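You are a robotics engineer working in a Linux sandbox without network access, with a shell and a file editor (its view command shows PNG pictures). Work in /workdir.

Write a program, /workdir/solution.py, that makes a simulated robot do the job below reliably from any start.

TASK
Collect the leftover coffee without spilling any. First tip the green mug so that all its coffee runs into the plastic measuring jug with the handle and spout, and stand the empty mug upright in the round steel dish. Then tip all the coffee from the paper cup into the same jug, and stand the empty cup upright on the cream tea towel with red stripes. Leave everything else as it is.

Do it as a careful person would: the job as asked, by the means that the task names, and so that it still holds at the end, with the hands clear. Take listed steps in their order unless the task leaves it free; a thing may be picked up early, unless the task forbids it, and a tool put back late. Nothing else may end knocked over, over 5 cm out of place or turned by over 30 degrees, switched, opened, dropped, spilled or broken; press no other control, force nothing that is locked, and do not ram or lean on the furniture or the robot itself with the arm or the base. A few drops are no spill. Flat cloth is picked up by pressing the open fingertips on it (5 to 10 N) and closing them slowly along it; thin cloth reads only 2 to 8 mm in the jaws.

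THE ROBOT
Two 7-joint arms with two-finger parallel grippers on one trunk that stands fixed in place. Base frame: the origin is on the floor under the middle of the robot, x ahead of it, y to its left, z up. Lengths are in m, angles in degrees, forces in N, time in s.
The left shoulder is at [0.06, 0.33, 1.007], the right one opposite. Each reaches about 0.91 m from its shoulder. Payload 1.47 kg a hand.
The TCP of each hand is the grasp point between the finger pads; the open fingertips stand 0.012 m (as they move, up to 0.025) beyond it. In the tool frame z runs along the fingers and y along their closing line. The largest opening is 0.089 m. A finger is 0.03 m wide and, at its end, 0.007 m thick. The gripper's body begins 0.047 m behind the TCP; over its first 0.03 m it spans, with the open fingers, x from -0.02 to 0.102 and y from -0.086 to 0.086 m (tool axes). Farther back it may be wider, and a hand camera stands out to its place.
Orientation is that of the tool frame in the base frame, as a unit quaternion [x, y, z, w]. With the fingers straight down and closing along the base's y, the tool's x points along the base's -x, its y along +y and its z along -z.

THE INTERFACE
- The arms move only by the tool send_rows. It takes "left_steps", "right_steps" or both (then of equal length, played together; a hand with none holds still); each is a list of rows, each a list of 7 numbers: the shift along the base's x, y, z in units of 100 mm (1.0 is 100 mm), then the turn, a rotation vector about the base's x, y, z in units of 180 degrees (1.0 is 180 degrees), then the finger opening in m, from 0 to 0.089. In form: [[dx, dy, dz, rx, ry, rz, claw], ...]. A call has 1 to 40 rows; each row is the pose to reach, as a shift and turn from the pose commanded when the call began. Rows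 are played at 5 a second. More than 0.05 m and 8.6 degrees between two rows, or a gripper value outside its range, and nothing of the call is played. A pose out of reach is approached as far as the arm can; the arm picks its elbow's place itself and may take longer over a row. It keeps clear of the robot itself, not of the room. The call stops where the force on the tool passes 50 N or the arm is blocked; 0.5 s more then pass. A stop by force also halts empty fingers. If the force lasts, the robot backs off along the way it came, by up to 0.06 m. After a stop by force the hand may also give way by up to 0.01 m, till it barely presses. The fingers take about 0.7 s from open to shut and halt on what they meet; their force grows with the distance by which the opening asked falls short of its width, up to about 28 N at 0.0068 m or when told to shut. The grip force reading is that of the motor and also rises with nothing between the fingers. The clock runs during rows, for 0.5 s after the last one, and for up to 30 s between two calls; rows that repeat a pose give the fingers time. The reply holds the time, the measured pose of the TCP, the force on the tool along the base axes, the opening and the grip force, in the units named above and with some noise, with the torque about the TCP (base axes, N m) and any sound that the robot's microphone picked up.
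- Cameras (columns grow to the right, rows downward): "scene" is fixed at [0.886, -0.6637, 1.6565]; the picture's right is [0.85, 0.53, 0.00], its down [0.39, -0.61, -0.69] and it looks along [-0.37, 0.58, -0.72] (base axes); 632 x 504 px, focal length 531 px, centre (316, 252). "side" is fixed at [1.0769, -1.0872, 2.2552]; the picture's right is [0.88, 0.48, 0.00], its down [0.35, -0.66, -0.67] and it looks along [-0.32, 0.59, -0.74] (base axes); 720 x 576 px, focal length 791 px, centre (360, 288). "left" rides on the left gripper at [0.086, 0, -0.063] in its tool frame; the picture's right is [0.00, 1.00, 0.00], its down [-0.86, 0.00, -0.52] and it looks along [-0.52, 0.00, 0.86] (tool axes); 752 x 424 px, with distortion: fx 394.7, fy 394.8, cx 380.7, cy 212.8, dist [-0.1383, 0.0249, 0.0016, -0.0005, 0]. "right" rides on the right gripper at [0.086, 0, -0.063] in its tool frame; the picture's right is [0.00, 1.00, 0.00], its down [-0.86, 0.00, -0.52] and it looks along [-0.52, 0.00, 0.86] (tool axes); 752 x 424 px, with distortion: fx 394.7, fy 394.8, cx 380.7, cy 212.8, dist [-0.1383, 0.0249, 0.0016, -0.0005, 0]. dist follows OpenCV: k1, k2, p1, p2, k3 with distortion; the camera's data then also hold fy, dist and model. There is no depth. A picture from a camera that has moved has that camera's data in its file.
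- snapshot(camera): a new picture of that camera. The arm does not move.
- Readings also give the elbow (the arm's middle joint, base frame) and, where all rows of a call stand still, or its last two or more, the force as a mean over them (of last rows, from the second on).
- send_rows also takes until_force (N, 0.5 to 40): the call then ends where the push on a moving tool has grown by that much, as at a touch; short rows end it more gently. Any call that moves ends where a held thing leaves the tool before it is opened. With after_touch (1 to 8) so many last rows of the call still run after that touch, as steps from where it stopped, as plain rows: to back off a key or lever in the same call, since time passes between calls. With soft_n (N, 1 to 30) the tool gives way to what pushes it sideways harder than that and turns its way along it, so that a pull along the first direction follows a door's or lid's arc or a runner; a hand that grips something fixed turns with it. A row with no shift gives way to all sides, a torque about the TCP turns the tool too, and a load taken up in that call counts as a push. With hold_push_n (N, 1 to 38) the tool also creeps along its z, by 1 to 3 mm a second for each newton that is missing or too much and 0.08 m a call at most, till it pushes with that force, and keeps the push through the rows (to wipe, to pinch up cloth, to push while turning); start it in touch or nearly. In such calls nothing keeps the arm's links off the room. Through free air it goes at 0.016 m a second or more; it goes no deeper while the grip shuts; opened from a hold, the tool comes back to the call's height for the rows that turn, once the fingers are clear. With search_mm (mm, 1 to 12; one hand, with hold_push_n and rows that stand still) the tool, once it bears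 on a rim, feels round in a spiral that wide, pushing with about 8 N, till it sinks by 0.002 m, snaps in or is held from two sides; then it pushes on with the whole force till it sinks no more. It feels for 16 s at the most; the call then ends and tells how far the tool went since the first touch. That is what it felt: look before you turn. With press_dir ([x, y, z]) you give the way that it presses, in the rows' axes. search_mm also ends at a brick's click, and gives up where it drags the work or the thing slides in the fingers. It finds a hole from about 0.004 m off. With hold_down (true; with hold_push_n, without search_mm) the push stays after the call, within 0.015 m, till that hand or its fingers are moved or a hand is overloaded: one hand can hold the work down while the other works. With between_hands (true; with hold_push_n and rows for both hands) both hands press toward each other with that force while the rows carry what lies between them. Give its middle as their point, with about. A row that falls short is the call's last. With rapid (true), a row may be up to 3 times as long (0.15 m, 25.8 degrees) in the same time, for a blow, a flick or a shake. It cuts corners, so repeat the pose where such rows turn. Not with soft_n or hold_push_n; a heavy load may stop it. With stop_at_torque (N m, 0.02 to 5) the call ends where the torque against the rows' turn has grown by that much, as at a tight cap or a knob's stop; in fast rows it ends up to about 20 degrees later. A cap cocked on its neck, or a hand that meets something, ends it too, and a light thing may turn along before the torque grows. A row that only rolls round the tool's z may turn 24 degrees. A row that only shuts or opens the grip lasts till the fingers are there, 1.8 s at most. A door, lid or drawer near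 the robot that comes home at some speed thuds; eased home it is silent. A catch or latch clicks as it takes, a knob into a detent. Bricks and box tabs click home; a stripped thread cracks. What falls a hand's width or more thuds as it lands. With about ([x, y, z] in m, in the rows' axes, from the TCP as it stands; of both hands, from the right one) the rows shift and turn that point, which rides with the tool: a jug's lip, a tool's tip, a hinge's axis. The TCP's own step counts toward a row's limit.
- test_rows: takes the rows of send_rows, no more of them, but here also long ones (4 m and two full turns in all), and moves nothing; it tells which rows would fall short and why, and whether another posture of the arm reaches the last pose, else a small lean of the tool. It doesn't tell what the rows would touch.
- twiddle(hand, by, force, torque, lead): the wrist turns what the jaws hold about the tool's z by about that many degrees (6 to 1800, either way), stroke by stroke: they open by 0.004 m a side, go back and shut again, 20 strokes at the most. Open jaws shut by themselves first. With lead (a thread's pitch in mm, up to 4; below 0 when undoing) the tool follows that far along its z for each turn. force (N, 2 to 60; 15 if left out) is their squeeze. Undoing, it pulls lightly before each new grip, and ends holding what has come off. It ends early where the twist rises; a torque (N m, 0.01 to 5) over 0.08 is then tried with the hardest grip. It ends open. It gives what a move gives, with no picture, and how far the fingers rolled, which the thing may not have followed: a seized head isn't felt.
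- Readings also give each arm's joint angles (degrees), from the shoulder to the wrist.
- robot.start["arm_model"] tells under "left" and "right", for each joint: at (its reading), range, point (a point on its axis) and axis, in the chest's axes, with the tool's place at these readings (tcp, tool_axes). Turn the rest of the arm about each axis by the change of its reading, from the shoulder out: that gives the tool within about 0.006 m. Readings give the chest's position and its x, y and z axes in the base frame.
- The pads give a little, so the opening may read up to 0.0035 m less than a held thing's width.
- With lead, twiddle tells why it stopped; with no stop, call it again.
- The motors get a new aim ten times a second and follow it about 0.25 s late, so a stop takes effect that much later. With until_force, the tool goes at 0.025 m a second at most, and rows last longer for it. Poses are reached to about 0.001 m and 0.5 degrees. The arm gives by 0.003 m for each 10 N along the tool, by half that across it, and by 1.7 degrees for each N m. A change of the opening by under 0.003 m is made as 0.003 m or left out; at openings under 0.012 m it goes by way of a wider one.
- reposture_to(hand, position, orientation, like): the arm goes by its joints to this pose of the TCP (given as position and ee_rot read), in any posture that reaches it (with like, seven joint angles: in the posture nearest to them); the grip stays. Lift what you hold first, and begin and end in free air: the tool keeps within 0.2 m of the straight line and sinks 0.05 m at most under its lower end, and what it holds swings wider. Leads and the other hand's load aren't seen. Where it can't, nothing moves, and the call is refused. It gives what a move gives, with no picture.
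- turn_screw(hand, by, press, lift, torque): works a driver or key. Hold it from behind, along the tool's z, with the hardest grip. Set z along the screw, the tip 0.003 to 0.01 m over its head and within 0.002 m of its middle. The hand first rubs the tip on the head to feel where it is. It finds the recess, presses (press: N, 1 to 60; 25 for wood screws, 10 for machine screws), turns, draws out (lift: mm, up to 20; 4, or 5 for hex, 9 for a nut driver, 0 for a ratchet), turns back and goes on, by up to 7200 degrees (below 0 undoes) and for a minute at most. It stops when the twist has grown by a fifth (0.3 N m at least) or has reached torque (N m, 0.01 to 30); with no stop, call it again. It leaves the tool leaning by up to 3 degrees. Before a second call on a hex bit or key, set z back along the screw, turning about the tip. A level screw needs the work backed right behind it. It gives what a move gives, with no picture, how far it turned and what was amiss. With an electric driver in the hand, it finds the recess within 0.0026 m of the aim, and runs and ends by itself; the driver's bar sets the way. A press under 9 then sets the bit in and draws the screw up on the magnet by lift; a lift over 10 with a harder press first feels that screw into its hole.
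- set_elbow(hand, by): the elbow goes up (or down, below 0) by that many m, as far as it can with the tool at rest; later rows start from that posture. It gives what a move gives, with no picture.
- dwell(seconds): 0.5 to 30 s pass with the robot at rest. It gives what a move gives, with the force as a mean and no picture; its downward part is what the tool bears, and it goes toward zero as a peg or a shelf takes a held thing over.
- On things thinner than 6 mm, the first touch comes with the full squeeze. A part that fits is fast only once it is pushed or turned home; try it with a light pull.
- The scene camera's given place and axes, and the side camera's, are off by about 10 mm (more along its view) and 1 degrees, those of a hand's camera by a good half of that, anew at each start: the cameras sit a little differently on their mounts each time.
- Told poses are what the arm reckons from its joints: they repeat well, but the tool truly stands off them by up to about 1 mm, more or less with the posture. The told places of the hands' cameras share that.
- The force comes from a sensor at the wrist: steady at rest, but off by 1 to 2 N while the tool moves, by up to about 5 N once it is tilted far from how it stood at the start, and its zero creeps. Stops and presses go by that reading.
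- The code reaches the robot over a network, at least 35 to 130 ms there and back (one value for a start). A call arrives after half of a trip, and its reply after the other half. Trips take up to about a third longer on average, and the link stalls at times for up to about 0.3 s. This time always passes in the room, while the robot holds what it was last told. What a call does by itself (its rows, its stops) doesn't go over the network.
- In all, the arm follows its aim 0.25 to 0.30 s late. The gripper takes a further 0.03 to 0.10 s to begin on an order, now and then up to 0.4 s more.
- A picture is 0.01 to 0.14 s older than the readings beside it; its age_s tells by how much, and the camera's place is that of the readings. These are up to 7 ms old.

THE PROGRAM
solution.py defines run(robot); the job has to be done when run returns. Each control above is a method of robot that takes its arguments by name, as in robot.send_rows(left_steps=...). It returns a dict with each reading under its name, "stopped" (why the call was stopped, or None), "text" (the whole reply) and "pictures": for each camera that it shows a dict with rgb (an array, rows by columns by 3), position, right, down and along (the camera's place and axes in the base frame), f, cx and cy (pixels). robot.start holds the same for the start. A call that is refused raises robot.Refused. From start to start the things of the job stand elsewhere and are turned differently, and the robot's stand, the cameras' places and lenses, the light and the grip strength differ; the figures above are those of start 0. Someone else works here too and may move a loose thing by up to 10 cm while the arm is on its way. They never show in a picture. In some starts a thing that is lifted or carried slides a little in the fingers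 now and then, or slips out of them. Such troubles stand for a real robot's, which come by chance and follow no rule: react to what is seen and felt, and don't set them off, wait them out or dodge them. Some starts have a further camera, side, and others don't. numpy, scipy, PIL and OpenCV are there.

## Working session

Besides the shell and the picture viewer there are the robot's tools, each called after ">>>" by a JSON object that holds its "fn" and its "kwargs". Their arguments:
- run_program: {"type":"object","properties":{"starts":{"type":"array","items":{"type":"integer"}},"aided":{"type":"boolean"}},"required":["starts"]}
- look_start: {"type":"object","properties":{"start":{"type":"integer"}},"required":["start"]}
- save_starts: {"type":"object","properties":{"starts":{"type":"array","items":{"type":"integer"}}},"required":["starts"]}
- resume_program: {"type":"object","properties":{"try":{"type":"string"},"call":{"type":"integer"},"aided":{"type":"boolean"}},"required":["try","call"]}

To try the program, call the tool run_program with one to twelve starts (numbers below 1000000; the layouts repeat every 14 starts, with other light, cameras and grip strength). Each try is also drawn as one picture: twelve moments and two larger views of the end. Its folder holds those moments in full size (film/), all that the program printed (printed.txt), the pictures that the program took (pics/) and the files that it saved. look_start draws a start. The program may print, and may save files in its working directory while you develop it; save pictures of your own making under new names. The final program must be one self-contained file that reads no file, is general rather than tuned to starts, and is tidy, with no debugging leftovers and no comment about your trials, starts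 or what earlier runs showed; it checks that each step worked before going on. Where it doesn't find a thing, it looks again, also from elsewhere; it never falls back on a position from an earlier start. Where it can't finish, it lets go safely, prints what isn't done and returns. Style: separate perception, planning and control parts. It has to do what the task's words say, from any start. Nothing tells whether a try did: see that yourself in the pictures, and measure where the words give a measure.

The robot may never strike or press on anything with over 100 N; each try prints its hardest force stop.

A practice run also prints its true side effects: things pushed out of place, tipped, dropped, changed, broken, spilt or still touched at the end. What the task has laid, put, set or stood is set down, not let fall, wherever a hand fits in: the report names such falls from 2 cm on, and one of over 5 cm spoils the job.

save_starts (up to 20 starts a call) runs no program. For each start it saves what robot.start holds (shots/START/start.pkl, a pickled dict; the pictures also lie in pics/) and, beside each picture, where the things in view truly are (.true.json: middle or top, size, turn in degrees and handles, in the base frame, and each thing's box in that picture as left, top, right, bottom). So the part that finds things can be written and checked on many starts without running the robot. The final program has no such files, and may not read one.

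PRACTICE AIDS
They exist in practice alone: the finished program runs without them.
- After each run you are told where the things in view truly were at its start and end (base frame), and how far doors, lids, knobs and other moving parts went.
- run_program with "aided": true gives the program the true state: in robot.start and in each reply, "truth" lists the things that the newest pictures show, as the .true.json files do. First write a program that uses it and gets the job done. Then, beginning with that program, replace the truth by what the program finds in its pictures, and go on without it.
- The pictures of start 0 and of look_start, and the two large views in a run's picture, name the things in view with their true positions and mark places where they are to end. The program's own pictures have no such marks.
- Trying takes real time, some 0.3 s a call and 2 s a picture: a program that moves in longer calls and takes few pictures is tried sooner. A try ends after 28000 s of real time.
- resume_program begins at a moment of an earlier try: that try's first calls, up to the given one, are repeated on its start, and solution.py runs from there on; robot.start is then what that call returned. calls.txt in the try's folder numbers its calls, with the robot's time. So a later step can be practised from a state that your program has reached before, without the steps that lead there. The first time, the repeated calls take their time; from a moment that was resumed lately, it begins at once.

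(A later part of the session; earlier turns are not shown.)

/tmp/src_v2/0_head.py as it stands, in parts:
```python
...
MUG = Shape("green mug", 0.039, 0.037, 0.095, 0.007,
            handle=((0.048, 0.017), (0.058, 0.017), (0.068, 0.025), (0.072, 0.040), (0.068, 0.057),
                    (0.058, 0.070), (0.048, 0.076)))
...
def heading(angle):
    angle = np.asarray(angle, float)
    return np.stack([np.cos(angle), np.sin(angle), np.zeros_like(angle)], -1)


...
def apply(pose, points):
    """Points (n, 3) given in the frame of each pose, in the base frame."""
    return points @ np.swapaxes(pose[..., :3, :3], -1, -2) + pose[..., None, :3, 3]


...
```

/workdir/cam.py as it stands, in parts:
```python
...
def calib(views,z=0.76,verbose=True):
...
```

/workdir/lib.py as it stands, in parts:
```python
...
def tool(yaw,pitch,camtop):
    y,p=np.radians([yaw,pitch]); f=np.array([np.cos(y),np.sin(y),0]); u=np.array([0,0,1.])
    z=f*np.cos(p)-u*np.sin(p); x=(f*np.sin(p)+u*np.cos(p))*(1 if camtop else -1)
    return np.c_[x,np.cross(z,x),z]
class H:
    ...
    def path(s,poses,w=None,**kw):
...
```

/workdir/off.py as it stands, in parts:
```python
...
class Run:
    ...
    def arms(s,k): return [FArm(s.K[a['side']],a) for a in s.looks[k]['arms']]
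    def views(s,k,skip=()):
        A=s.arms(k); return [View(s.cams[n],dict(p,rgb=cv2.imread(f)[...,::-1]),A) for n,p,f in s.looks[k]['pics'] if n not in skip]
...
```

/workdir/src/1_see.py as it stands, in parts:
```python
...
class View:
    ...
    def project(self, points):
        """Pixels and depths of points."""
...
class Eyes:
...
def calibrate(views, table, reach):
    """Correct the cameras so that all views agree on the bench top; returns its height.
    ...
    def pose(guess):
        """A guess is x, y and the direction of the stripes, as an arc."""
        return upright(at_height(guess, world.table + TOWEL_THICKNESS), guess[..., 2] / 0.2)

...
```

```bash
cd /workdir && cp solution.py good_v1.py && cat src/dev.py && grep -n LOG src/[0-4]*.py && ls *.py && ls runs/*/log.pkl | tr '\n' ' ' && nproc
```

```text
# ---------------------------------------------------------------- practice logging
import pickle as _pk, sys as _sys, time as _time, traceback as _tb
_KEEP=('mug','measuring jug','paper cup','parts dish','striped linen tea towel')
_NAMES={MUG:('mug',0.019),JUG:('measuring jug',0.015),CUP:('paper cup',0),DISH:('parts dish',0)}
_F=[None]
def _w(*a): print(*a,file=_F[0])
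class _Proxy:
    def __init__(s,r): s.r=r; s.start=r.start; s.Refused=r.Refused; s.n=0; s.log=[]; s.last={}; s.truth={}; s.job=None; s.note(r.start,'start',{})
    def report(s):
        j=s.job
        if not LOG or not j.world: return
        out=[]
        for sh,t in j.world.things.items():
            n,off=_NAMES[sh]; g=s.truth.get(n)
            if g is None: out.append('%s %s y%d f%d'%(sh.name[-3:],t.rim[:2],t.yaw/DEG,t.fit*100)); continue
            y=g['yaw']*DEG if off else 0.; c=np.array(g.get('centre',g.get('top')))-off*heading(y)
            out.append('%s e%.0f%s f%d'%(sh.name[-3:],length((t.rim-c)[:2])*1000,' y%d'%(wrap(t.yaw-y)/DEG) if off else '',t.fit*100))
        for a in j.arms:
            if a.load:
                sh=a.load.shape; n,off=_NAMES[sh]; g=s.truth.get(n); P=a.load.pose(a.tool); h=a.load.hold; g0=GRIPS[sh].hold()
                out.append('HELD slip(%.0f,%.0f,%.0f|%.0f)'%(*(place_of(g0)-place_of(h))*1000,turn_between(g0,h)[1]/DEG))
                if g:
                    e=(apply(P,(off*heading(a.load.handle)-sh.height/2*UP)[None])[0]-g['centre'])@P[:3,:3]*1000
                    out.append('err(%.0f,%.0f,%.0f|%.0f)'%(*e,np.degrees(np.arccos(min(1,P[2,2])))-g['tilt']))
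        _w('      fits',' '.join('%d'%(f*100) for f in LOG),'|',' | '.join(out)); LOG.clear()
    def note(s,rep,name,kw):
        e={k:v for k,v in rep.items() if k not in('pictures','truth','text')}
        e['pictures']={c:{k:v for k,v in p.items() if k!='rgb'} for c,p in rep.get('pictures',{}).items()}
        e['truth']={t['name']:t for t in rep.get('truth',[]) if t['name'] in _KEEP}; s.truth.update(e['truth'])
        f=_sys._getframe(2); st=[]
        while f:
            if f.f_code.co_name not in('call','play','follow','_run','run','carry_out','<listcomp>') and isinstance(f.f_locals.get('self'),(Job,Arm)): st.append(f.f_code.co_name)
            f=f.f_back
        e.update(n=s.n,call=name,stack=st[::-1],kw=kw)
        if s.job and name=='snapshot':
            e['arms']=[dict(side=a.side,tool=a.tool,joints=a.joints,width=float(a.width),load=a.load and (a.load.shape.name,a.load.hold,a.load.handle)) for a in s.job.arms]
            w=s.job.world; e['world']=w and dict(table=w.table,things={k.name:(t.rim,t.yaw) for k,t in w.things.items()})
        s.log.append(e)
        held=[a.load.shape.name for a in s.job.arms if a.load] if s.job else []
        for k,t in e['truth'].items():
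            c=np.array(t.get('centre',t.get('top'))); o=s.last.get(k); s.last[k]=c
            if o is not None and length(c-o)>0.0025 and not any(k in h for h in held):
                for p in (_w,print): p('   TRUTH',k,o,'->',c,'yaw',t.get('yaw'),'tilt',t.get('tilt'),'call',s.n,e['stack'][1:])
        if name not in('snapshot','start'):
            sd=kw.get('hand') or ('left' if 'left_steps' in kw else 'right' if 'right_steps' in kw else None) or next((a.side for a in s.job.arms if a.load),'left')
            _w(s.n,'t',rep['clock'],'/'.join(e['stack'][1:]),sd,rep[sd+'_position'],np.round(rep[sd+'_joint angles']).astype(int).tolist(),'F',rep[sd+'_force'],'w',rep[sd+'_width'],rep[sd+'_gripper_force'],(rep['stopped'] or '')[:70],rep.get('sound') or '')
    def __getattr__(s,name):
        def call(**kw):
            s.report()
            try: rep=getattr(s.r,name)(**kw)
            except s.Refused as x: print('REFUSED',name,x); _w('REFUSED',name,x); raise
            s.n+=1; s.note(rep,name,kw); return rep
        return call
_run=run
def run(robot):
    np.set_printoptions(precision=4,suppress=True,linewidth=170); _F[0]=open('trace.txt','w')
    p=_Proxy(robot); init=Job.__init__
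    def hook(self,r): init(self,r); p.job=self
    Job.__init__=hook; t=_time.process_time()
    try: _run(p)
    except Exception: print('CRASH',_tb.format_exc())
    finally:
        p.report(); Job.__init__=init; print('cpu %.0f s, calls %d, clock %.0f'%(_time.process_time()-t,p.n,max(e.get('clock',0) for e in p.log))); _pk.dump(p.log,open('log.pkl','wb')); _F[0].close()
src/1_see.py:13:LOG = []
src/1_see.py:338:    LOG.append(fit)
src/1_see.py:363:        LOG.append(fit)
src/1_see.py:376:    LOG.append(wet[2] - clean[2])
src/1_see.py:401:    LOG.append(fit)
base.py
bk.py
c1.py
c2.py
c3.py
cam.py
common.py
endcheck.py
ex1.py
good_v1.py
inhand.py
kin.py
lib.py
mont.py
off.py
sheet.py
sl.py
solution.py
summ.py
t_cal.py
t_cls.py
t_col.py
t_err.py
t_fit.py
t_fp.py
t_hand.py
t_jh.py
t_jh2.py
t_jh3.py
t_loc.py
t_mem.py
t_mv.py
t_mv2.py
t_ov.py
t_plan.py
t_sc.py
t_share.py
t_sv.py
t_tow.py
t_trk.py
t_x.py
runs/005_start0/log.pkl runs/006_start1/log.pkl runs/006_start2/log.pkl runs/006_start4/log.pkl runs/006_start5/log.pkl runs/006_start6/log.pkl runs/006_start7/log.pkl runs/008_start10/log.pkl runs/008_start12/log.pkl runs/008_start13/log.pkl runs/008_start18/log.pkl runs/008_start3/log.pkl runs/008_start9/log.pkl runs/009_start101/log.pkl runs/009_start102/log.pkl runs/009_start103/log.pkl runs/009_start104/log.pkl runs/009_start105/log.pkl runs/009_start106/log.pkl runs/009_start107/log.pkl runs/009_start108/log.pkl runs/010_start143/log.pkl runs/010_start149/log.pkl runs/010_start150/log.pkl runs/010_start152/log.pkl 2
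```

```bash
cd /workdir && cat off.py t_hand.py t_trk.py && grep -h -o 'HELD.*' runs/009_start10[1-4]/trace.txt | head -120 | column -c 200
```

```text
import sys,time,pickle,glob,os,json
exec(compile(open('/workdir/src/0_head.py').read(),'head','exec')); exec(compile(open('/workdir/src/1_see.py').read(),'/workdir/src/1_see.py','exec')); exec(compile(open('/workdir/src/2_plan.py').read(),'plan','exec'))
from mont import mont
np.set_printoptions(precision=2,suppress=True,linewidth=190)
SH={s.name:s for s in (MUG,CUP,JUG,DISH)}
NAMES={MUG:('mug',0.019),JUG:('measuring jug',0.015),CUP:('paper cup',0),DISH:('parts dish',0)}
class FArm:
    def __init__(s,K,d):
        s.K=K; s.side=d['side']; s.tool=d['tool']; s.joints=d['joints']; s.width=d.get('width',.089); s.load=d['load'] and Load(SH[d['load'][0]],d['load'][1],d['load'][2])
    def spheres(s): return s.K.spheres(s.joints[None])[0]
class Run:
    def __init__(s,d):
        s.d=d; s.log=L=pickle.load(open(d+'/log.pkl','rb')); st=L[0]; s.K={k:Kinematics(st,k) for k in SIDES}
        s.cams={n:Camera(n) for n in st['pictures']}
        files=sorted(f for f in glob.glob(d+'/pics/*.png') if not os.path.basename(f).startswith('000'))
        arms=[dict(side=k,tool=frame(st[k+'_position'],Rotation.from_quat(st[k+'_ee_rot']).as_matrix()),joints=np.radians(st[k+'_joint angles']),load=None) for k in SIDES]
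        s.looks=[dict(stack=['start'],arms=arms,truth=dict(st['truth']),n=0,pics=[(n,p,f'{d}/pics/000_{n}.png') for n,p in st['pictures'].items()])]
        k=0; prev=None
        for e in L[1:]:
            if e['call']=='snapshot':
                n,p=list(e['pictures'].items())[0]
                if prev!='snapshot' or n in [x[0] for x in s.looks[-1]['pics']]: s.looks.append(dict(stack=e['stack'],arms=e['arms'],truth=dict(s.looks[-1]['truth']),pics=[],n=e['n'],world=e.get('world')))
                assert files[k].endswith(n+'.png'); s.looks[-1]['pics'].append((n,p,files[k])); s.looks[-1]['truth'].update(e['truth']); k+=1
            prev=e['call']
    def arms(s,k): return [FArm(s.K[a['side']],a) for a in s.looks[k]['arms']]
    def views(s,k,skip=()):
        A=s.arms(k); return [View(s.cams[n],dict(p,rgb=cv2.imread(f)[...,::-1]),A) for n,p,f in s.looks[k]['pics'] if n not in skip]
    def true(s,k,shape):
        n,off=NAMES[shape]; t=s.looks[k]['truth'].get(n)
        if t is None: return None
        if shape is DISH: return Thing(DISH,at_height(t['top'],0.76+DISH.height))
        y=t['yaw']*DEG if off else 0.
        return Thing(shape,at_height(np.array(t['centre'])-off*heading(y),t['foot_top_z'][1]),y)
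    def calibrate(s,skip=(),cache=True):
        f=s.d+'/calib.pkl'
        if cache and os.path.exists(f):
            s.table,c=pickle.load(open(f,'rb'))
            for n in c: s.cams[n].correction=c[n]
            learn_wood(s.views(0),s.table); return
        V=s.views(0,skip); z0=min(v.told[2,3] for v in V)-0.45; t=time.time()
        z1=calibrate(V,z0,0.25); t1=time.time()-t
        V=s.views(0,skip)+s.views(1,skip)+s.views(2,skip)
        s.table=calibrate(V,z1,0.06); s.V=V; learn_wood(s.views(0),s.table)
        print(s.d,'z %.3f %.4f %.4f'%(z0,z1,s.table),'t %.1f %.1f'%(t1,time.time()-t),' '.join('%s %s'%(n,np.r_[c.correction[:3]*1000,c.correction[3:]/DEG].round(1)) for n,c in s.cams.items()))
        print('    pairs',' '.join('%d-%d:%d'%(i,j,len(V[i].matches[V[j]][0])) for i in range(len(V)) for j in range(i) if V[i].matches.get(V[j])))
        if not skip: pickle.dump((s.table,{n:c.correction for n,c in s.cams.items()}),open(f,'wb'))
from t_sc import *
import dataclasses
import off; off.PADTOP=float(os.environ.get('BUL',0))
for d in sys.argv[1:]:
    r=Run(d); r.calibrate(); print(d); t0=time.time(); cur={}; rows={MUG:[],CUP:[]}
    for k in range(3,len(r.looks)):
        for a in r.arms(k):
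            if not a.load: continue
            sh=a.load.shape; V=r.views(k,('side',)); w=world_at(r,k)
            L=cur.setdefault(sh,a.load); L2=locate_in_hand(L,a.tool,a.width,V,w); L=cur[sh]=L2 or L
            n,of=NAMES[sh]; t=r.looks[k]['truth'][n]; P=L.pose(a.tool)
            c=apply(P,(of*heading(L.handle)-sh.height/2*UP)[None])[0]; e=(c-np.array(t['centre']))@P[:3,:3]*1000
            rows[sh].append('%d(%.0f,%.0f,%.0f|%.0f)'%(LOG[-1]*100,*e,np.degrees(np.arccos(min(1,P[2,2])))-t['tilt']))
    for sh in rows: print('  ',sh.name[-3:],' '.join(rows[sh]))
    print('   %.0f s'%(time.time()-t0))
from t_sc import *
rng=np.random.default_rng(0)
for d in sys.argv[1:]:
    r=Run(d); r.calibrate(); print(d); rows={sh:[] for sh in (MUG,JUG,CUP,DISH)}; t0=time.time()
    for k in range(3,len(r.looks)):
        V=r.views(k,('side',)); w=world_at(r,k)
        for sh in rows:
            if sh not in w.things: rows[sh].append('-'); continue
            g=w.things[sh]; LOG.append(0); t=locate(sh,V,w); f=LOG[-1]
            a=rng.uniform(0,6.3); w.things[sh]=Thing(sh,g.rim+rng.uniform(.015,.1)*heading(a),g.yaw+rng.uniform(-1,1),.7); t2=locate(sh,V,w); w.things[sh]=g
            e=lambda t:'X' if t is None else '%.0f'%(length((t.rim-g.rim)[:2])*1000)+('y%d'%(wrap(t.yaw-g.yaw)/DEG) if sh.handle and abs(wrap(t.yaw-g.yaw))>8*DEG else '')
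            rows[sh].append('%d:%s%s'%(f*100,e(t),'' if t2 and t and length(t2.rim-t.rim)<.003 and (not sh.handle or abs(wrap(t.yaw-t2.yaw))<.15) or t is None and t2 is None else '('+e(t2)+')'))
    for sh in rows: print('  ',sh.name[-3:],' '.join(rows[sh]))
    print('   %.0f s'%(time.time()-t0))bash: column: command not found
```

```bash
cd /workdir && grep -v fits runs/009_start103/trace.txt | cut -c1-210; grep -B3 -A3 'left the tool' runs/0*/trace.txt | cut -c1-260
```

```text
1 t 5.6 aim_camera/swing left [0.3334, 0.5045, 1.1541] [-61, -22, -7, 121, 48, 106, -114] F [-1.3, -0.1, 0.3] w 0.0888 0.0  
2 t 9.1 aim_camera/swing right [0.3328, -0.5049, 1.1546] [-61, -22, -7, 121, 48, 106, -114] F [-0.3, 0.2, 0.0] w 0.0888 0.1  
7 t 12.2 aim_camera/swing left [0.4794, 0.4271, 1.0668] [-46, 22, 4, 99, 57, 119, -132] F [-1.4, -0.3, 0.1] w 0.0888 0.0  
8 t 14.0 aim_camera/swing right [0.4801, -0.426, 1.0662] [-46, 22, 4, 98, 56, 119, -132] F [-0.2, 0.0, -0.5] w 0.0888 0.0  
17 t 47.8 choose_arm/aim_camera/swing right [0.4667, -0.2641, 1.0743] [-29, 5, 3, 124, 69, 108, -133] F [0.1, -0.5, -1.0] w 0.0888 0.0  
18 t 53.4 pick_up/swing left [0.5096, 0.2161, 1.0219] [-4, 27, 5, 77, 25, 112, -141] F [-0.4, -1.3, -1.1] w 0.0888 0.0  
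23 t 61.8 pick_up/feel left [0.5113, 0.2148, 0.8834] [-3, 33, 5, 90, 23, 94, -148] F [-0.7, -1.1, -0.6] w 0.0888 0.1  
28 t 66.6 pick_up/feel left [0.4704, 0.1867, 0.8342] [-1, 30, 7, 104, 25, 83, -150] F [-0.4, -0.9, -0.8] w 0.0888 0.0  
33 t 69.5 pick_up/close_on/set_fingers left [0.4704, 0.1871, 0.8343] [-1, 30, 7, 104, 25, 83, -150] F [-0.8, 0.6, -0.5] w 0.0777 28.4  
34 t 71.3 pick_up/close_on/move left [0.4702, 0.1869, 0.8462] [-1, 29, 7, 104, 25, 85, -149] F [-0.9, -1.1, -5.1] w 0.0777 28.1  
39 t 76.8 pick_up/close_on/raise_load/move left [0.4694, 0.1863, 1.0056] [-4, 20, 8, 92, 27, 106, -140] F [-0.7, -1.0, -4.7] w 0.0777 28.0  
44 t 80.1 pour/carry/raise_load/move left [0.4699, 0.1864, 1.0095] [-4, 19, 8, 91, 26, 106, -140] F [-0.5, -1.3, -4.6] w 0.0777 28.0  
45 t 82.8 pour/carry left [0.4947, 0.0916, 1.01] [10, 42, 13, 56, 17, 121, -143] F [-0.4, -1.1, -3.9] w 0.0777 27.8  
50 t 87.9 pour/tip_out left [0.4975, 0.0956, 1.0047] [22, 38, 8, 57, -2, 119, -130] F [0.5, -0.7, -3.7] w 0.0777 27.5  
55 t 90.3 pour/tip_out/move left [0.4965, 0.0952, 1.0057] [23, 37, 8, 59, -3, 117, -131] F [0.3, -1.0, -4.0] w 0.0777 27.8  
56 t 93.8 pour/tip_out left [0.4942, 0.0899, 0.9961] [34, 37, 5, 62, -18, 117, -117] F [0.4, -0.5, -2.4] w 0.0777 27.6  
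61 t 102.0 pour/tip_out left [0.4763, 0.0576, 0.9914] [57, 60, -8, 48, -48, 136, -99] F [0.3, -0.2, 0.2] w 0.0777 27.8  
62 t 105.2 pour/tip_out/has_run_dry/rest left [0.4764, 0.0578, 0.9912] [57, 60, -8, 48, -48, 136, -99] F [0.4, 0.0, 0.3] w 0.0777 27.8  
67 t 107.8 pour/tip_out/move left [0.479, 0.0594, 0.9982] [59, 56, -8, 56, -52, 132, -99] F [0.1, 0.5, 0.4] w 0.0777 28.0  
68 t 114.7 pour/tip_out left [0.4955, 0.0888, 1.01] [12, 35, 11, 64, 15, 114, -145] F [0.1, -1.0, -3.2] w 0.0777 28.1  
73 t 117.2 put_down/carry/raise_load/move left [0.4933, 0.0878, 1.0101] [12, 41, 12, 57, 18, 120, -143] F [-0.2, -1.6, -2.9] w 0.0777 27.9  
74 t 123.6 put_down/carry left [0.4978, 0.4673, 1.0103] [-23, 22, -13, 86, 32, 108, -142] F [-1.3, -0.9, -4.1] w 0.0777 28.1  
79 t 127.8 put_down/move left [0.4978, 0.4658, 0.8941] [-24, 31, -11, 94, 34, 98, -150] F [-0.9, -0.5, -3.4] w 0.0777 27.9  
84 t 130.4 put_down/touch_down/move left [0.4999, 0.4643, 0.8794] [-24, 32, -11, 94, 34, 96, -150] F [-1.4, -0.9, -3.3] w 0.0777 27.7  
85 t 134.8 put_down/touch_down/feel left [0.4995, 0.4641, 0.8499] [-25, 35, -10, 95, 35, 93, -152] F [-0.7, -0.9, -3.4] w 0.0777 27.8 stopped in row 18 (left hand): the force on the tool changed by as muc 
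   TRUTH mug [0.483 0.451 0.825] -> [0.481 0.45  0.821] yaw -156.0 tilt 0 call 90 ['put_down', 'stand_clear', 'release', 'set_fingers']
90 t 137.9 put_down/stand_clear/release/set_fingers left [0.4996, 0.465, 0.85] [-25, 35, -10, 95, 35, 93, -152] F [-1.1, -0.8, -0.6] w 0.0888 0.0  
91 t 140.5 put_down/stand_clear/withdraw/move left [0.5138, 0.5159, 0.8961] [-30, 39, -10, 80, 33, 104, -150] F [-0.9, -1.0, -0.6] w 0.0888 0.0  
92 t 142.9 put_down/stand_clear/withdraw/move left [0.5138, 0.5163, 1.0218] [-32, 35, -9, 67, 34, 119, -140] F [-0.7, -0.9, -0.7] w 0.0888 0.0  
97 t 145.8 choose_arm/aim_camera/swing left [0.4677, 0.3596, 1.075] [-39, 14, 2, 111, 62, 117, -133] F [-2.1, -0.4, 0.3] w 0.0888 0.2  
98 t 156.9 pick_up/swing right [0.5086, -0.5089, 1.0212] [-51, 30, 4, 90, 54, 112, -131] F [-0.1, -0.7, -0.6] w 0.0888 0.1  
103 t 166.8 pick_up/feel right [0.5072, -0.5105, 0.8447] [-50, 47, 4, 91, 50, 100, -145] F [0.3, 0.1, 0.3] w 0.0888 0.1  
108 t 172.1 pick_up/feel right [0.5218, -0.4341, 0.8231] [-45, 43, 7, 102, 54, 90, -148] F [-0.5, -0.3, 0.0] w 0.0888 0.0  
113 t 175.2 pick_up/close_on/set_fingers right [0.5218, -0.4349, 0.8236] [-45, 43, 7, 102, 54, 90, -148] F [-1.1, -1.0, 2.8] w 0.0699 5.8  
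114 t 177.1 pick_up/close_on/move right [0.522, -0.4348, 0.8352] [-45, 41, 7, 103, 54, 91, -147] F [-0.3, -0.4, -1.4] w 0.0696 5.2  
119 t 182.2 pick_up/close_on/raise_load/move right [0.5223, -0.4339, 1.0012] [-48, 24, 8, 103, 57, 102, -133] F [-0.5, -0.5, -1.1] w 0.0696 5.2  
124 t 193.1 pour/carry right [0.4338, 0.0008, 1.0004] [-15, 16, 32, 118, 66, 82, -130] F [-0.1, -0.4, -1.2] w 0.0696 5.5  
129 t 198.6 pour/tip_out right [0.4193, -0.0109, 0.9919] [-12, 17, 30, 113, 56, 85, -98] F [0.0, -0.7, -1.0] w 0.0696 5.2  
134 t 203.7 pour/tip_out right [0.4159, -0.0124, 0.9845] [-7, 23, 28, 103, 45, 91, -71] F [0.3, -0.7, -1.1] w 0.0699 5.2  
139 t 206.4 pour/tip_out/move right [0.4178, -0.0112, 0.9841] [-7, 24, 28, 103, 46, 92, -70] F [0.1, -0.5, -0.9] w 0.0699 5.4  
140 t 212.6 pour/tip_out right [0.4442, 0.0155, 0.9855] [6, 52, 24, 66, 41, 116, -10] F [-0.1, -1.0, -0.2] w 0.0699 5.0  
141 t 215.8 pour/tip_out/has_run_dry/rest right [0.4442, 0.0154, 0.9855] [6, 52, 24, 66, 41, 116, -10] F [0.2, -0.9, -0.2] w 0.0699 5.3  
146 t 224.3 pour/tip_out right [0.4323, 0.0021, 0.999] [-16, 16, 33, 118, 66, 81, -130] F [-0.3, -0.9, -0.4] w 0.0699 4.8  
151 t 233.7 put_down/carry right [0.8292, 0.0472, 1.0006] [11, 59, 22, 52, 70, 30, -99] F [-0.4, -0.9, -0.6] w 0.0699 5.4  
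156 t 238.2 put_down/move right [0.8318, 0.0481, 0.8727] [9, 73, 29, 47, 76, 29, -116] F [-0.3, -0.4, -0.5] w 0.0699 5.0  
161 t 241.1 put_down/touch_down/move right [0.8316, 0.0484, 0.8577] [8, 76, 30, 45, 77, 30, -119] F [-0.2, -0.2, -0.9] w 0.0699 5.5  
162 t 245.3 put_down/touch_down/feel right [0.8315, 0.0487, 0.8248] [10, 81, 30, 41, 76, 30, -119] F [-0.3, -0.4, 0.6] w 0.0699 5.1  
167 t 248.8 put_down/stand_clear/release/set_fingers right [0.8309, 0.0485, 0.8239] [10, 81, 30, 41, 76, 30, -119] F [-0.3, -0.6, -0.2] w 0.0885 0.1  
168 t 252.0 put_down/stand_clear/withdraw/move right [0.792, -0.0193, 0.8427] [-6, 64, 35, 71, 87, 31, -136] F [0.0, -0.3, -0.3] w 0.0885 0.1  
169 t 255.2 put_down/stand_clear/withdraw/move right [0.7922, -0.0193, 1.0213] [-6, 46, 33, 75, 78, 31, -114] F [-0.5, -0.6, -0.5] w 0.0885 0.1  
runs/009_start104/trace.txt-      fits 72 83 61 73 | jug e1 y2 f72 | cup e2 f83 | ish e2 f67 | mug e3 y1 f73
runs/009_start104/trace.txt-107 t 167.4 pick_up/feel right [0.4959, -0.4369, 0.8209] [-46, 41, 6, 107, 53, 90, -151] F [0.0, 1.0, -2.2] w 0.0888 0.0  
runs/009_start104/trace.txt-      fits 72 71 61 73 | jug e1 y2 f72 | cup e2 f71 | ish e2 f67 | mug e4 y1 f73
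runs/009_start104/trace.txt:112 t 170.8 pick_up/close_on/set_fingers right [0.4963, -0.4366, 0.8213] [-47, 41, 6, 107, 53, 90, -150] F [-0.1, 0.6, -1.7] w 0.0696 9.4 stopped in row 5 (right hand): the held thing left the tool; the comma 
runs/009_start104/trace.txt-113 t 172.6 pick_up/close_on/move right [0.4967, -0.4368, 0.8333] [-47, 39, 6, 107, 53, 91, -149] F [0.4, 1.0, -3.3] w 0.0693 6.5  
runs/009_start104/trace.txt-      fits 64 73 61 73 | jug e1 y2 f73 | ish e2 f67 | mug e3 y1 f73 | HELD slip(3,-1,-8|1) | err(-1,-1,-1|1)
runs/009_start104/trace.txt-118 t 177.6 pick_up/close_on/raise_load/move right [0.4961, -0.4374, 1.0042] [-49, 20, 7, 107, 56, 103, -135] F [0.1, 1.2, -3.2] w 0.0693 6.6  
--
runs/010_start150/trace.txt-119 t 213.0 pick_up/feel right [0.4227, -0.3661, 0.8219] [-41, 37, 7, 114, 41, 94, -157] F [0.5, -0.4, -0.4] w 0.0888 0.0  
runs/010_start150/trace.txt-      fits 69 65 54 68 | jug e1 y72 f69 | cup e1 f65 | ish e3 f63 | mug e3 y-3 f68
runs/010_start150/trace.txt-123 t 216.9 pick_up/close_on/set_fingers right [0.4229, -0.3668, 0.8217] [-41, 37, 7, 114, 41, 94, -157] F [0.5, -0.5, 0.0] w 0.0689 10.1  
runs/010_start150/trace.txt:124 t 217.7 pick_up/close_on/move right [0.4227, -0.3669, 0.8248] [-41, 36, 7, 114, 41, 95, -156] F [0.6, -0.3, -1.5] w 0.0707 9.2 stopped in row 3 (right hand): the held thing left the tool; the comma 
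runs/010_start150/trace.txt-125 t 219.3 recover/rest right [0.4226, -0.3668, 0.8247] [-41, 36, 7, 114, 41, 95, -156] F [0.7, -0.3, -1.6] w 0.0689 4.0  
runs/010_start150/trace.txt-      fits 53 | jug e1 y72 f69 | ish e3 f63 | mug e3 y-3 f68 | HELD slip(2,-1,-1|0) | err(-1,-2,0|0)
runs/010_start150/trace.txt-129 t 222.0 recover/move right [0.4234, -0.3667, 0.8544] [-41, 32, 7, 115, 42, 97, -154] F [0.5, 0.0, -1.6] w 0.0689 5.4  
--
runs/010_start150/trace.txt-      fits 85 | jug e2 y72 f62 | ish e4 f63 | mug e4 y-3 f68 | HELD slip(4,1,-2|3) | err(-1,2,-1|-4)
runs/010_start150/trace.txt-      fits 52 65 35 55 | jug e2 y-62 f65 | ish e4 f63 | mug e4 y-3 f68 | HELD slip(3,2,-1|2) | err(-2,3,-0|-3)
runs/010_start150/trace.txt-FAULT alarm
runs/010_start150/trace.txt:162 t 274.4 put_down/carry right [0.7035, -0.0554, 0.9978] [-11, 41, 24, 81, 66, 64, -114] F [0.6, -0.2, -0.3] w 0.0689 3.9 a held thing left the tool 
runs/010_start150/trace.txt-163 t 276.0 recover/rest right [0.7034, -0.0551, 0.9977] [-11, 41, 24, 82, 66, 64, -114] F [0.7, -0.1, -0.5] w 0.0691 4.2  
runs/010_start150/trace.txt-      fits 52 | jug e2 y-62 f65 | ish e4 f63 | mug e4 y-3 f68 | HELD slip(3,2,-1|2) | err(-2,2,-1|-4)
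runs/010_start150/trace.txt-167 t 278.6 recover/move right [0.7033, -0.0548, 1.0278] [-11, 39, 25, 80, 66, 64, -111] F [0.5, 0.0, -0.7] w 0.0691 4.2  
```

```bash
cd /workdir && for d in runs/009* runs/010*; do echo $d; grep -o 'err([^)]*)' $d/trace.txt | sed 's/err//' | tr '\n' ' '; echo; done; cat t_sc.py | head -40; python3 - <<'E'
import pickle
L=pickle.load(open('/workdir/runs/009_start103/log.pkl','rb'))
print([e['truth'] for e in L if e['n']==80][0].get('mug'))
E
```

```text
runs/009_start101
(-1,-1,1|0) (-2,-0,1|0) (-3,-1,1|2) (-2,-1,1|0) (-2,-0,-0|-1) (-1,-1,0|-1) (-3,-1,1|1) (-1,0,0|0) (-1,-0,1|1) (-1,0,0|1) (-1,-0,-0|0) (1,1,1|0) (1,-0,1|-0) (0,0,-0|0) (1,-1,-0|0) (1,-1,-0|0) (0,1,1|1) (-1,1,0|-0) (-1,1,1|0) 
runs/009_start102
(1,-0,2|2) (0,-0,0|2) (0,-0,1|1) (-1,1,1|-1) (-1,0,1|1) (-0,1,1|-0) (0,0,1|-1) (0,2,-0|-0) (-0,2,-0|0) (0,1,-1|1) (-0,1,-1|-0) (1,1,-1|1) (1,0,-0|-1) (-1,1,-2|2) (-0,0,-2|1) (-3,1,-6|-1) (-1,1,1|0) (-1,0,0|-2) (-1,1,-0|-1) 
runs/009_start103
(-2,-1,5|2) (0,-0,1|-0) (0,-2,0|1) (2,-1,0|-0) (1,-1,-0|-0) (5,-1,4|-5) (1,-1,-0|0) (-1,-2,-0|4) (-1,-2,-2|-4) (0,0,-1|1) (0,1,-1|-0) (0,-0,-0|1) (-1,-0,0|0) (-1,1,-0|0) (0,1,-1|0) (1,0,0|0) (1,0,-1|1) (-1,1,-1|1) (-1,1,-0|-0) 
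runs/009_start104
(-2,1,1|1) (-1,1,0|-1) (-2,-0,0|-1) (-1,1,1|1) (-1,1,0|-0) (0,1,-1|-1) (-2,1,1|1) (-2,0,0|-1) (-2,1,-0|-1) (-1,-1,-1|1) (-1,-1,-0|-1) (-2,-1,-0|-1) (-2,-1,0|0) (-2,-1,-1|-0) (-3,-0,-1|-0) (-2,-0,-0|0) (-2,-1,0|0) (-1,-1,-0|1) (-1,-2,-1|-1) 
runs/009_start105
(-2,-2,1|1) (-3,-1,1|-1) (-3,-2,1|-1) (-2,-2,2|2) (-2,-2,0|1) (-1,-1,1|1) (-2,-1,0|1) (-3,-1,1|-2) (-3,-2,1|-2) (1,1,-1|0) (1,0,-1|0) (1,-1,-1|-0) (1,0,-1|-0) (2,-1,-1|-0) (2,-0,-1|1) (2,-1,-2|0) (1,0,-1|1) (1,0,-2|1) (3,0,-2|-2) 
runs/009_start106
(-1,-1,-0|0) (-3,-1,1|1) (-1,-0,1|-1) (-1,-0,1|1) (-2,-1,1|1) (-2,-1,-0|1) (-1,-0,1|-1) (-1,-0,3|0) (-1,1,1|2) (-0,0,-0|0) (0,-0,-0|1) (-0,1,-1|1) (-0,-0,-1|-0) (0,-0,-0|-0) (-0,-1,-1|0) (-0,-1,-1|0) (-0,-0,-0|0) (-1,-0,-0|2) (-2,-0,1|-0) 
runs/009_start107
(0,-1,1|1) (-1,-1,-0|-0) (-0,-1,-0|-1) (0,-1,-0|1) (1,-2,-0|-1) (2,-1,-1|-0) (1,-2,-0|-1) (3,-1,3|2) (3,-1,2|-2) (-2,-0,-1|0) (-2,-1,-1|0) (-0,0,-1|1) (-1,0,-1|-0) (-1,-0,-1|-0) (0,-0,-2|-0) (0,-1,-2|0) (-1,1,-0|1) (-3,-0,-0|-1) (-1,0,-1|-0) 
runs/009_start108
(-1,2,-0|0) (1,2,-1|2) (-1,2,0|1) (-2,2,1|1) (-2,1,1|-1) (-0,1,-1|-0) (-2,2,1|1) (1,3,-1|4) (1,2,-2|-2) (0,-1,-0|1) (-1,0,-0|-1) (-1,-1,0|0) (-1,0,-0|1) (-0,-1,1|0) (-0,-0,-0|0) (0,-0,-0|0) (0,-1,-0|1) (0,-1,0|0) (-2,-0,0|-1) 
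runs/010_start143
(-1,2,0|3) (-2,2,2|-1) (-2,2,0|-2) (-1,2,1|-1) (-1,2,0|-1) (-2,1,2|2) (-1,1,1|0) (0,1,1|1) (-1,2,0|-0) (-1,3,1|-2) (-1,3,0|-2) (-0,3,0|-0) (0,3,0|-1) (0,-1,-1|0) (-1,0,-1|1) (0,0,-0|-1) (-0,0,-1|0) (0,0,-2|-0) (1,1,-2|0) (1,0,-2|-1) (1,-1,-1|-1) (-0,-0,-1|-0) (-0,-0,-1|0) 
runs/010_start149
(-1,0,1|2) (1,0,0|-2) (1,1,-0|-1) (1,1,1|0) (-1,0,1|2) (2,0,2|-1) (0,-1,1|1) (1,-0,1|-0) (1,-0,1|0) (1,1,1|0) (3,1,2|3) (3,0,2|-2) (1,1,-0|0) (-1,-0,-0|-1) (0,-1,-1|-1) (0,-0,0|-0) (-0,-0,0|0) (-1,-0,0|1) (0,0,-1|0) (1,1,0|-1) (1,1,0|0) (1,0,-0|-1) (0,-0,-0|-0) (1,0,-0|0) (0,1,1|0) 
runs/010_start150
(-3,1,2|4) (-3,1,175|0) (-1,1,-0|0) (-1,1,2|3) (-1,2,1|-1) (-1,2,1|0) (-1,3,2|1) (1,2,0|-0) (-0,4,1|0) (-0,4,1|-1) (-0,5,2|0) (-1,-2,0|0) (-3,-0,0|2) (-2,-0,0|0) (-2,-1,1|-0) (-2,-1,-1|-0) (-1,3,-2|2) (-1,2,-2|-4) (-1,2,-1|-4) (-2,3,-0|-3) (-2,2,-1|-4) (-2,2,-1|-4) (-2,2,-2|-3) (-2,2,-0|-3) (-2,2,-0|-3) 
runs/010_start152
(-0,-1,-0|3) (-0,-1,0|-1) (-0,-1,0|-1) (-0,-1,-0|-2) (1,-0,-2|1) (1,-1,-1|2) (1,-1,1|-0) (-1,-0,-1|4) (-1,-1,-1|-1) (-1,-1,-0|-1) (-1,-1,1|2) (-2,-0,-1|-1) (-1,2,-2|-1) (-1,2,-1|-1) (0,1,-0|0) (0,2,-0|-0) (-2,-0,-0|0) (-2,-0,1|-1) 
from off import *
def world_at(r,k):
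    w=World(r.table); held=[a['load'][0] for a in r.looks[k]['arms'] if a['load']]
    for sh in (MUG,CUP,JUG,DISH):
        t=r.true(k,sh)
        if t and sh.name not in held: w.things[sh]=replace(t,fit=0.7)
    return w
if __name__=='__main__':
  for d in sys.argv[1:]:
    r=Run(d); r.calibrate(); print(d)
    for k in range(1,len(r.looks)):
        V=r.views(k,('side',)); w=world_at(r,k); out=[]; t0=time.time()
        for sh,t in w.things.items():
            sights=[(v,v.blockers(v.loads+[(s,frame(o.rim)) for s,o in w.things.items() if s is not sh])) for v in V]
            score=lambda xy,step: outline_score(sh,frame(w.stand(sh,xy)),sights,step)
            P=t.rim[:2]+0.0023+0.005*lattice(26,26); S=score(P,0.005)
            C=[climb(score,p,(0.002,0.0007)) for p in peaks(P,S,4,0.02)]
            good=[c for c in C if length(c[0]-t.rim[:2])<0.012]; bad=[c[1] for c in C if length(c[0]-t.rim[:2])>=0.012]
            out.append('%s %.2f/%.2f e%4.1f'%(sh.name[-3:],good[0][1] if good else 0,max(bad),length(good[0][0]-t.rim[:2])*1000 if good else 99))
        print('  %2d %-10s'%(k,r.looks[k]['stack'][1] if len(r.looks[k]['stack'])>1 else ''),' | '.join(out),'%.1fs'%(time.time()-t0))
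{'name': 'mug', 'centre': [0.481, 0.453, 0.869], 'size': [0.116, 0.078, 0.095], 'yaw': -155.0, 'tilt': 4, 'foot_top_z': [0.816, 0.921], 'handles': [[0.432, 0.431, 0.879]]}
```

```bash
cd /workdir && cat > t_floor.py <<'E'
from t_sc import *
res=[]
for d in sorted(glob.glob('runs/009*'))+sorted(glob.glob('runs/008*')):
    if not os.path.exists(d+'/log.pkl'): continue
    r=Run(d)
    if not os.path.exists(d+'/calib.pkl'):
        V=r.views(0); z1=calibrate(V,min(a.tool[2,3] for a in r.arms(0))-0.4,0.25); V=r.views(0)+r.views(1)+r.views(2)
        t=calibrate(V,z1,0.06); pickle.dump((t,{n:c.correction for n,c in r.cams.items()}),open(d+'/calib.pkl','wb'))
    r.calibrate(); out=[]
    for k in range(3,len(r.looks)):
        for a in r.arms(k):
            if a.load and a.load.shape is MUG and 'put_down' in r.looks[k]['stack']:
                v=[v for v in r.views(k) if v.camera.name==a.side][0]
                g=cv2.GaussianBlur(v.rgb[...,1],(0,0),1.5)
                P=a.load.pose(a.tool); c=v.project(apply(P,np.array([[0,0,-0.088]])))[0][0].astype(int)
                th=(int(g[c[1],c[0]])+np.percentile(g[max(c[1]-100,0):c[1]+100,c[0]-110:c[0]+110],75))/2
                m=(g<th).astype(np.uint8); n,l=cv2.connectedComponents(m); m=(l==l[c[1],c[0]]).astype(np.uint8)
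                ct=max(cv2.findContours(m,cv2.RETR_EXTERNAL,cv2.CHAIN_APPROX_NONE)[0],key=len)[:,0].astype(float); ct=ct[ct[:,1]<420]
                f=lambda x:np.min(cdist(ct,v.project(apply(P,x[0]*heading(np.linspace(0,6.29,400))+[x[1],x[2],-0.088]))[0]),1)
                s=least_squares(f,[0.031,0,0],x_scale=0.001,diff_step=None,loss='soft_l1'); out.append('r%.1f (%.1f,%.1f) %.1f'%(*s.x*1000,np.median(f(s.x))))
    print(d,'%.4f'%r.table,' | '.join(out),flush=True)
E
python3 t_floor.py
```

```text
runs/009_start101 0.7605 r35.0 (-0.7,-1.1) 0.7 | r35.4 (2.6,-0.2) 0.7 | r35.0 (-2.0,-1.4) 0.6 | r34.8 (-0.8,-0.1) 0.6
runs/009_start102 0.7609 r39.1 (-1.9,0.1) 4.4 | r39.7 (-6.3,1.2) 5.0 | r40.2 (-8.5,-0.1) 5.1 | r40.5 (-8.5,2.0) 5.5
runs/009_start103 0.7614 r35.1 (-7.4,2.2) 4.2 | r36.3 (-0.8,0.2) 1.0 | r35.7 (3.9,0.9) 1.3 | r35.8 (5.1,1.3) 1.1
runs/009_start104 0.7596 r38.6 (-6.9,1.3) 3.2 | r37.4 (-1.7,2.1) 2.5 | r37.1 (-2.0,2.0) 2.5 | r36.8 (-1.6,1.9) 2.6
runs/009_start105 0.7605 r35.9 (-0.7,-3.0) 1.2 | r35.3 (1.4,0.4) 0.6 | r34.8 (2.2,0.0) 0.5 | r38.4 (-3.0,-0.0) 3.3
runs/009_start106 0.7608 r34.7 (1.1,0.6) 0.5 | r34.9 (-1.0,-1.3) 0.6 | r34.2 (0.1,0.3) 0.6 | r34.8 (-2.1,-1.6) 0.6
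runs/009_start107 0.7607 r34.9 (-1.2,1.2) 0.5 | r35.4 (-2.4,-0.7) 0.6 | r35.4 (-6.9,-0.7) 0.7 | r40.4 (-11.8,0.9) 4.0
runs/009_start108 0.7611 r35.4 (-2.0,-3.1) 0.5 | r35.6 (2.9,-3.0) 0.6 | r35.9 (-3.8,-4.9) 0.7 | r35.8 (-5.0,-4.2) 0.6
runs/008_start10 0.7597 r39.8 (-6.9,2.6) 6.1 | r41.1 (-8.4,-1.9) 6.2 | r40.0 (-7.8,-2.5) 6.1 | r42.2 (-11.4,-1.3) 6.4
runs/008_start12 0.7607 r35.0 (-1.5,-1.1) 0.5 | r35.1 (3.1,-0.5) 0.5 | r35.0 (-0.4,-0.4) 0.6 | r35.0 (-0.0,-0.3) 0.5
runs/008_start13 0.7582 r35.0 (-3.1,1.6) 0.6 | r34.5 (-2.2,-0.3) 0.6 | r38.6 (-7.4,0.8) 3.3 | r35.2 (-4.6,0.4) 0.7
runs/008_start18 0.7612 r37.2 (-1.9,-0.2) 2.7 | r36.7 (-1.2,0.7) 1.8 | r36.5 (-1.7,-0.2) 2.5 | r36.1 (1.3,-0.1) 1.6
runs/008_start3 0.7596 r36.0 (-4.6,-1.3) 1.2 | r35.5 (-2.9,-0.8) 0.8 | r35.3 (-1.9,0.1) 0.7 | r38.5 (-5.4,-0.9) 5.6
runs/008_start9 0.7601 r34.5 (-1.8,0.7) 0.6 | r34.9 (-0.2,-2.5) 0.9 | r35.5 (-3.6,-2.4) 1.4 | r35.5 (-7.4,-1.4) 1.2
```

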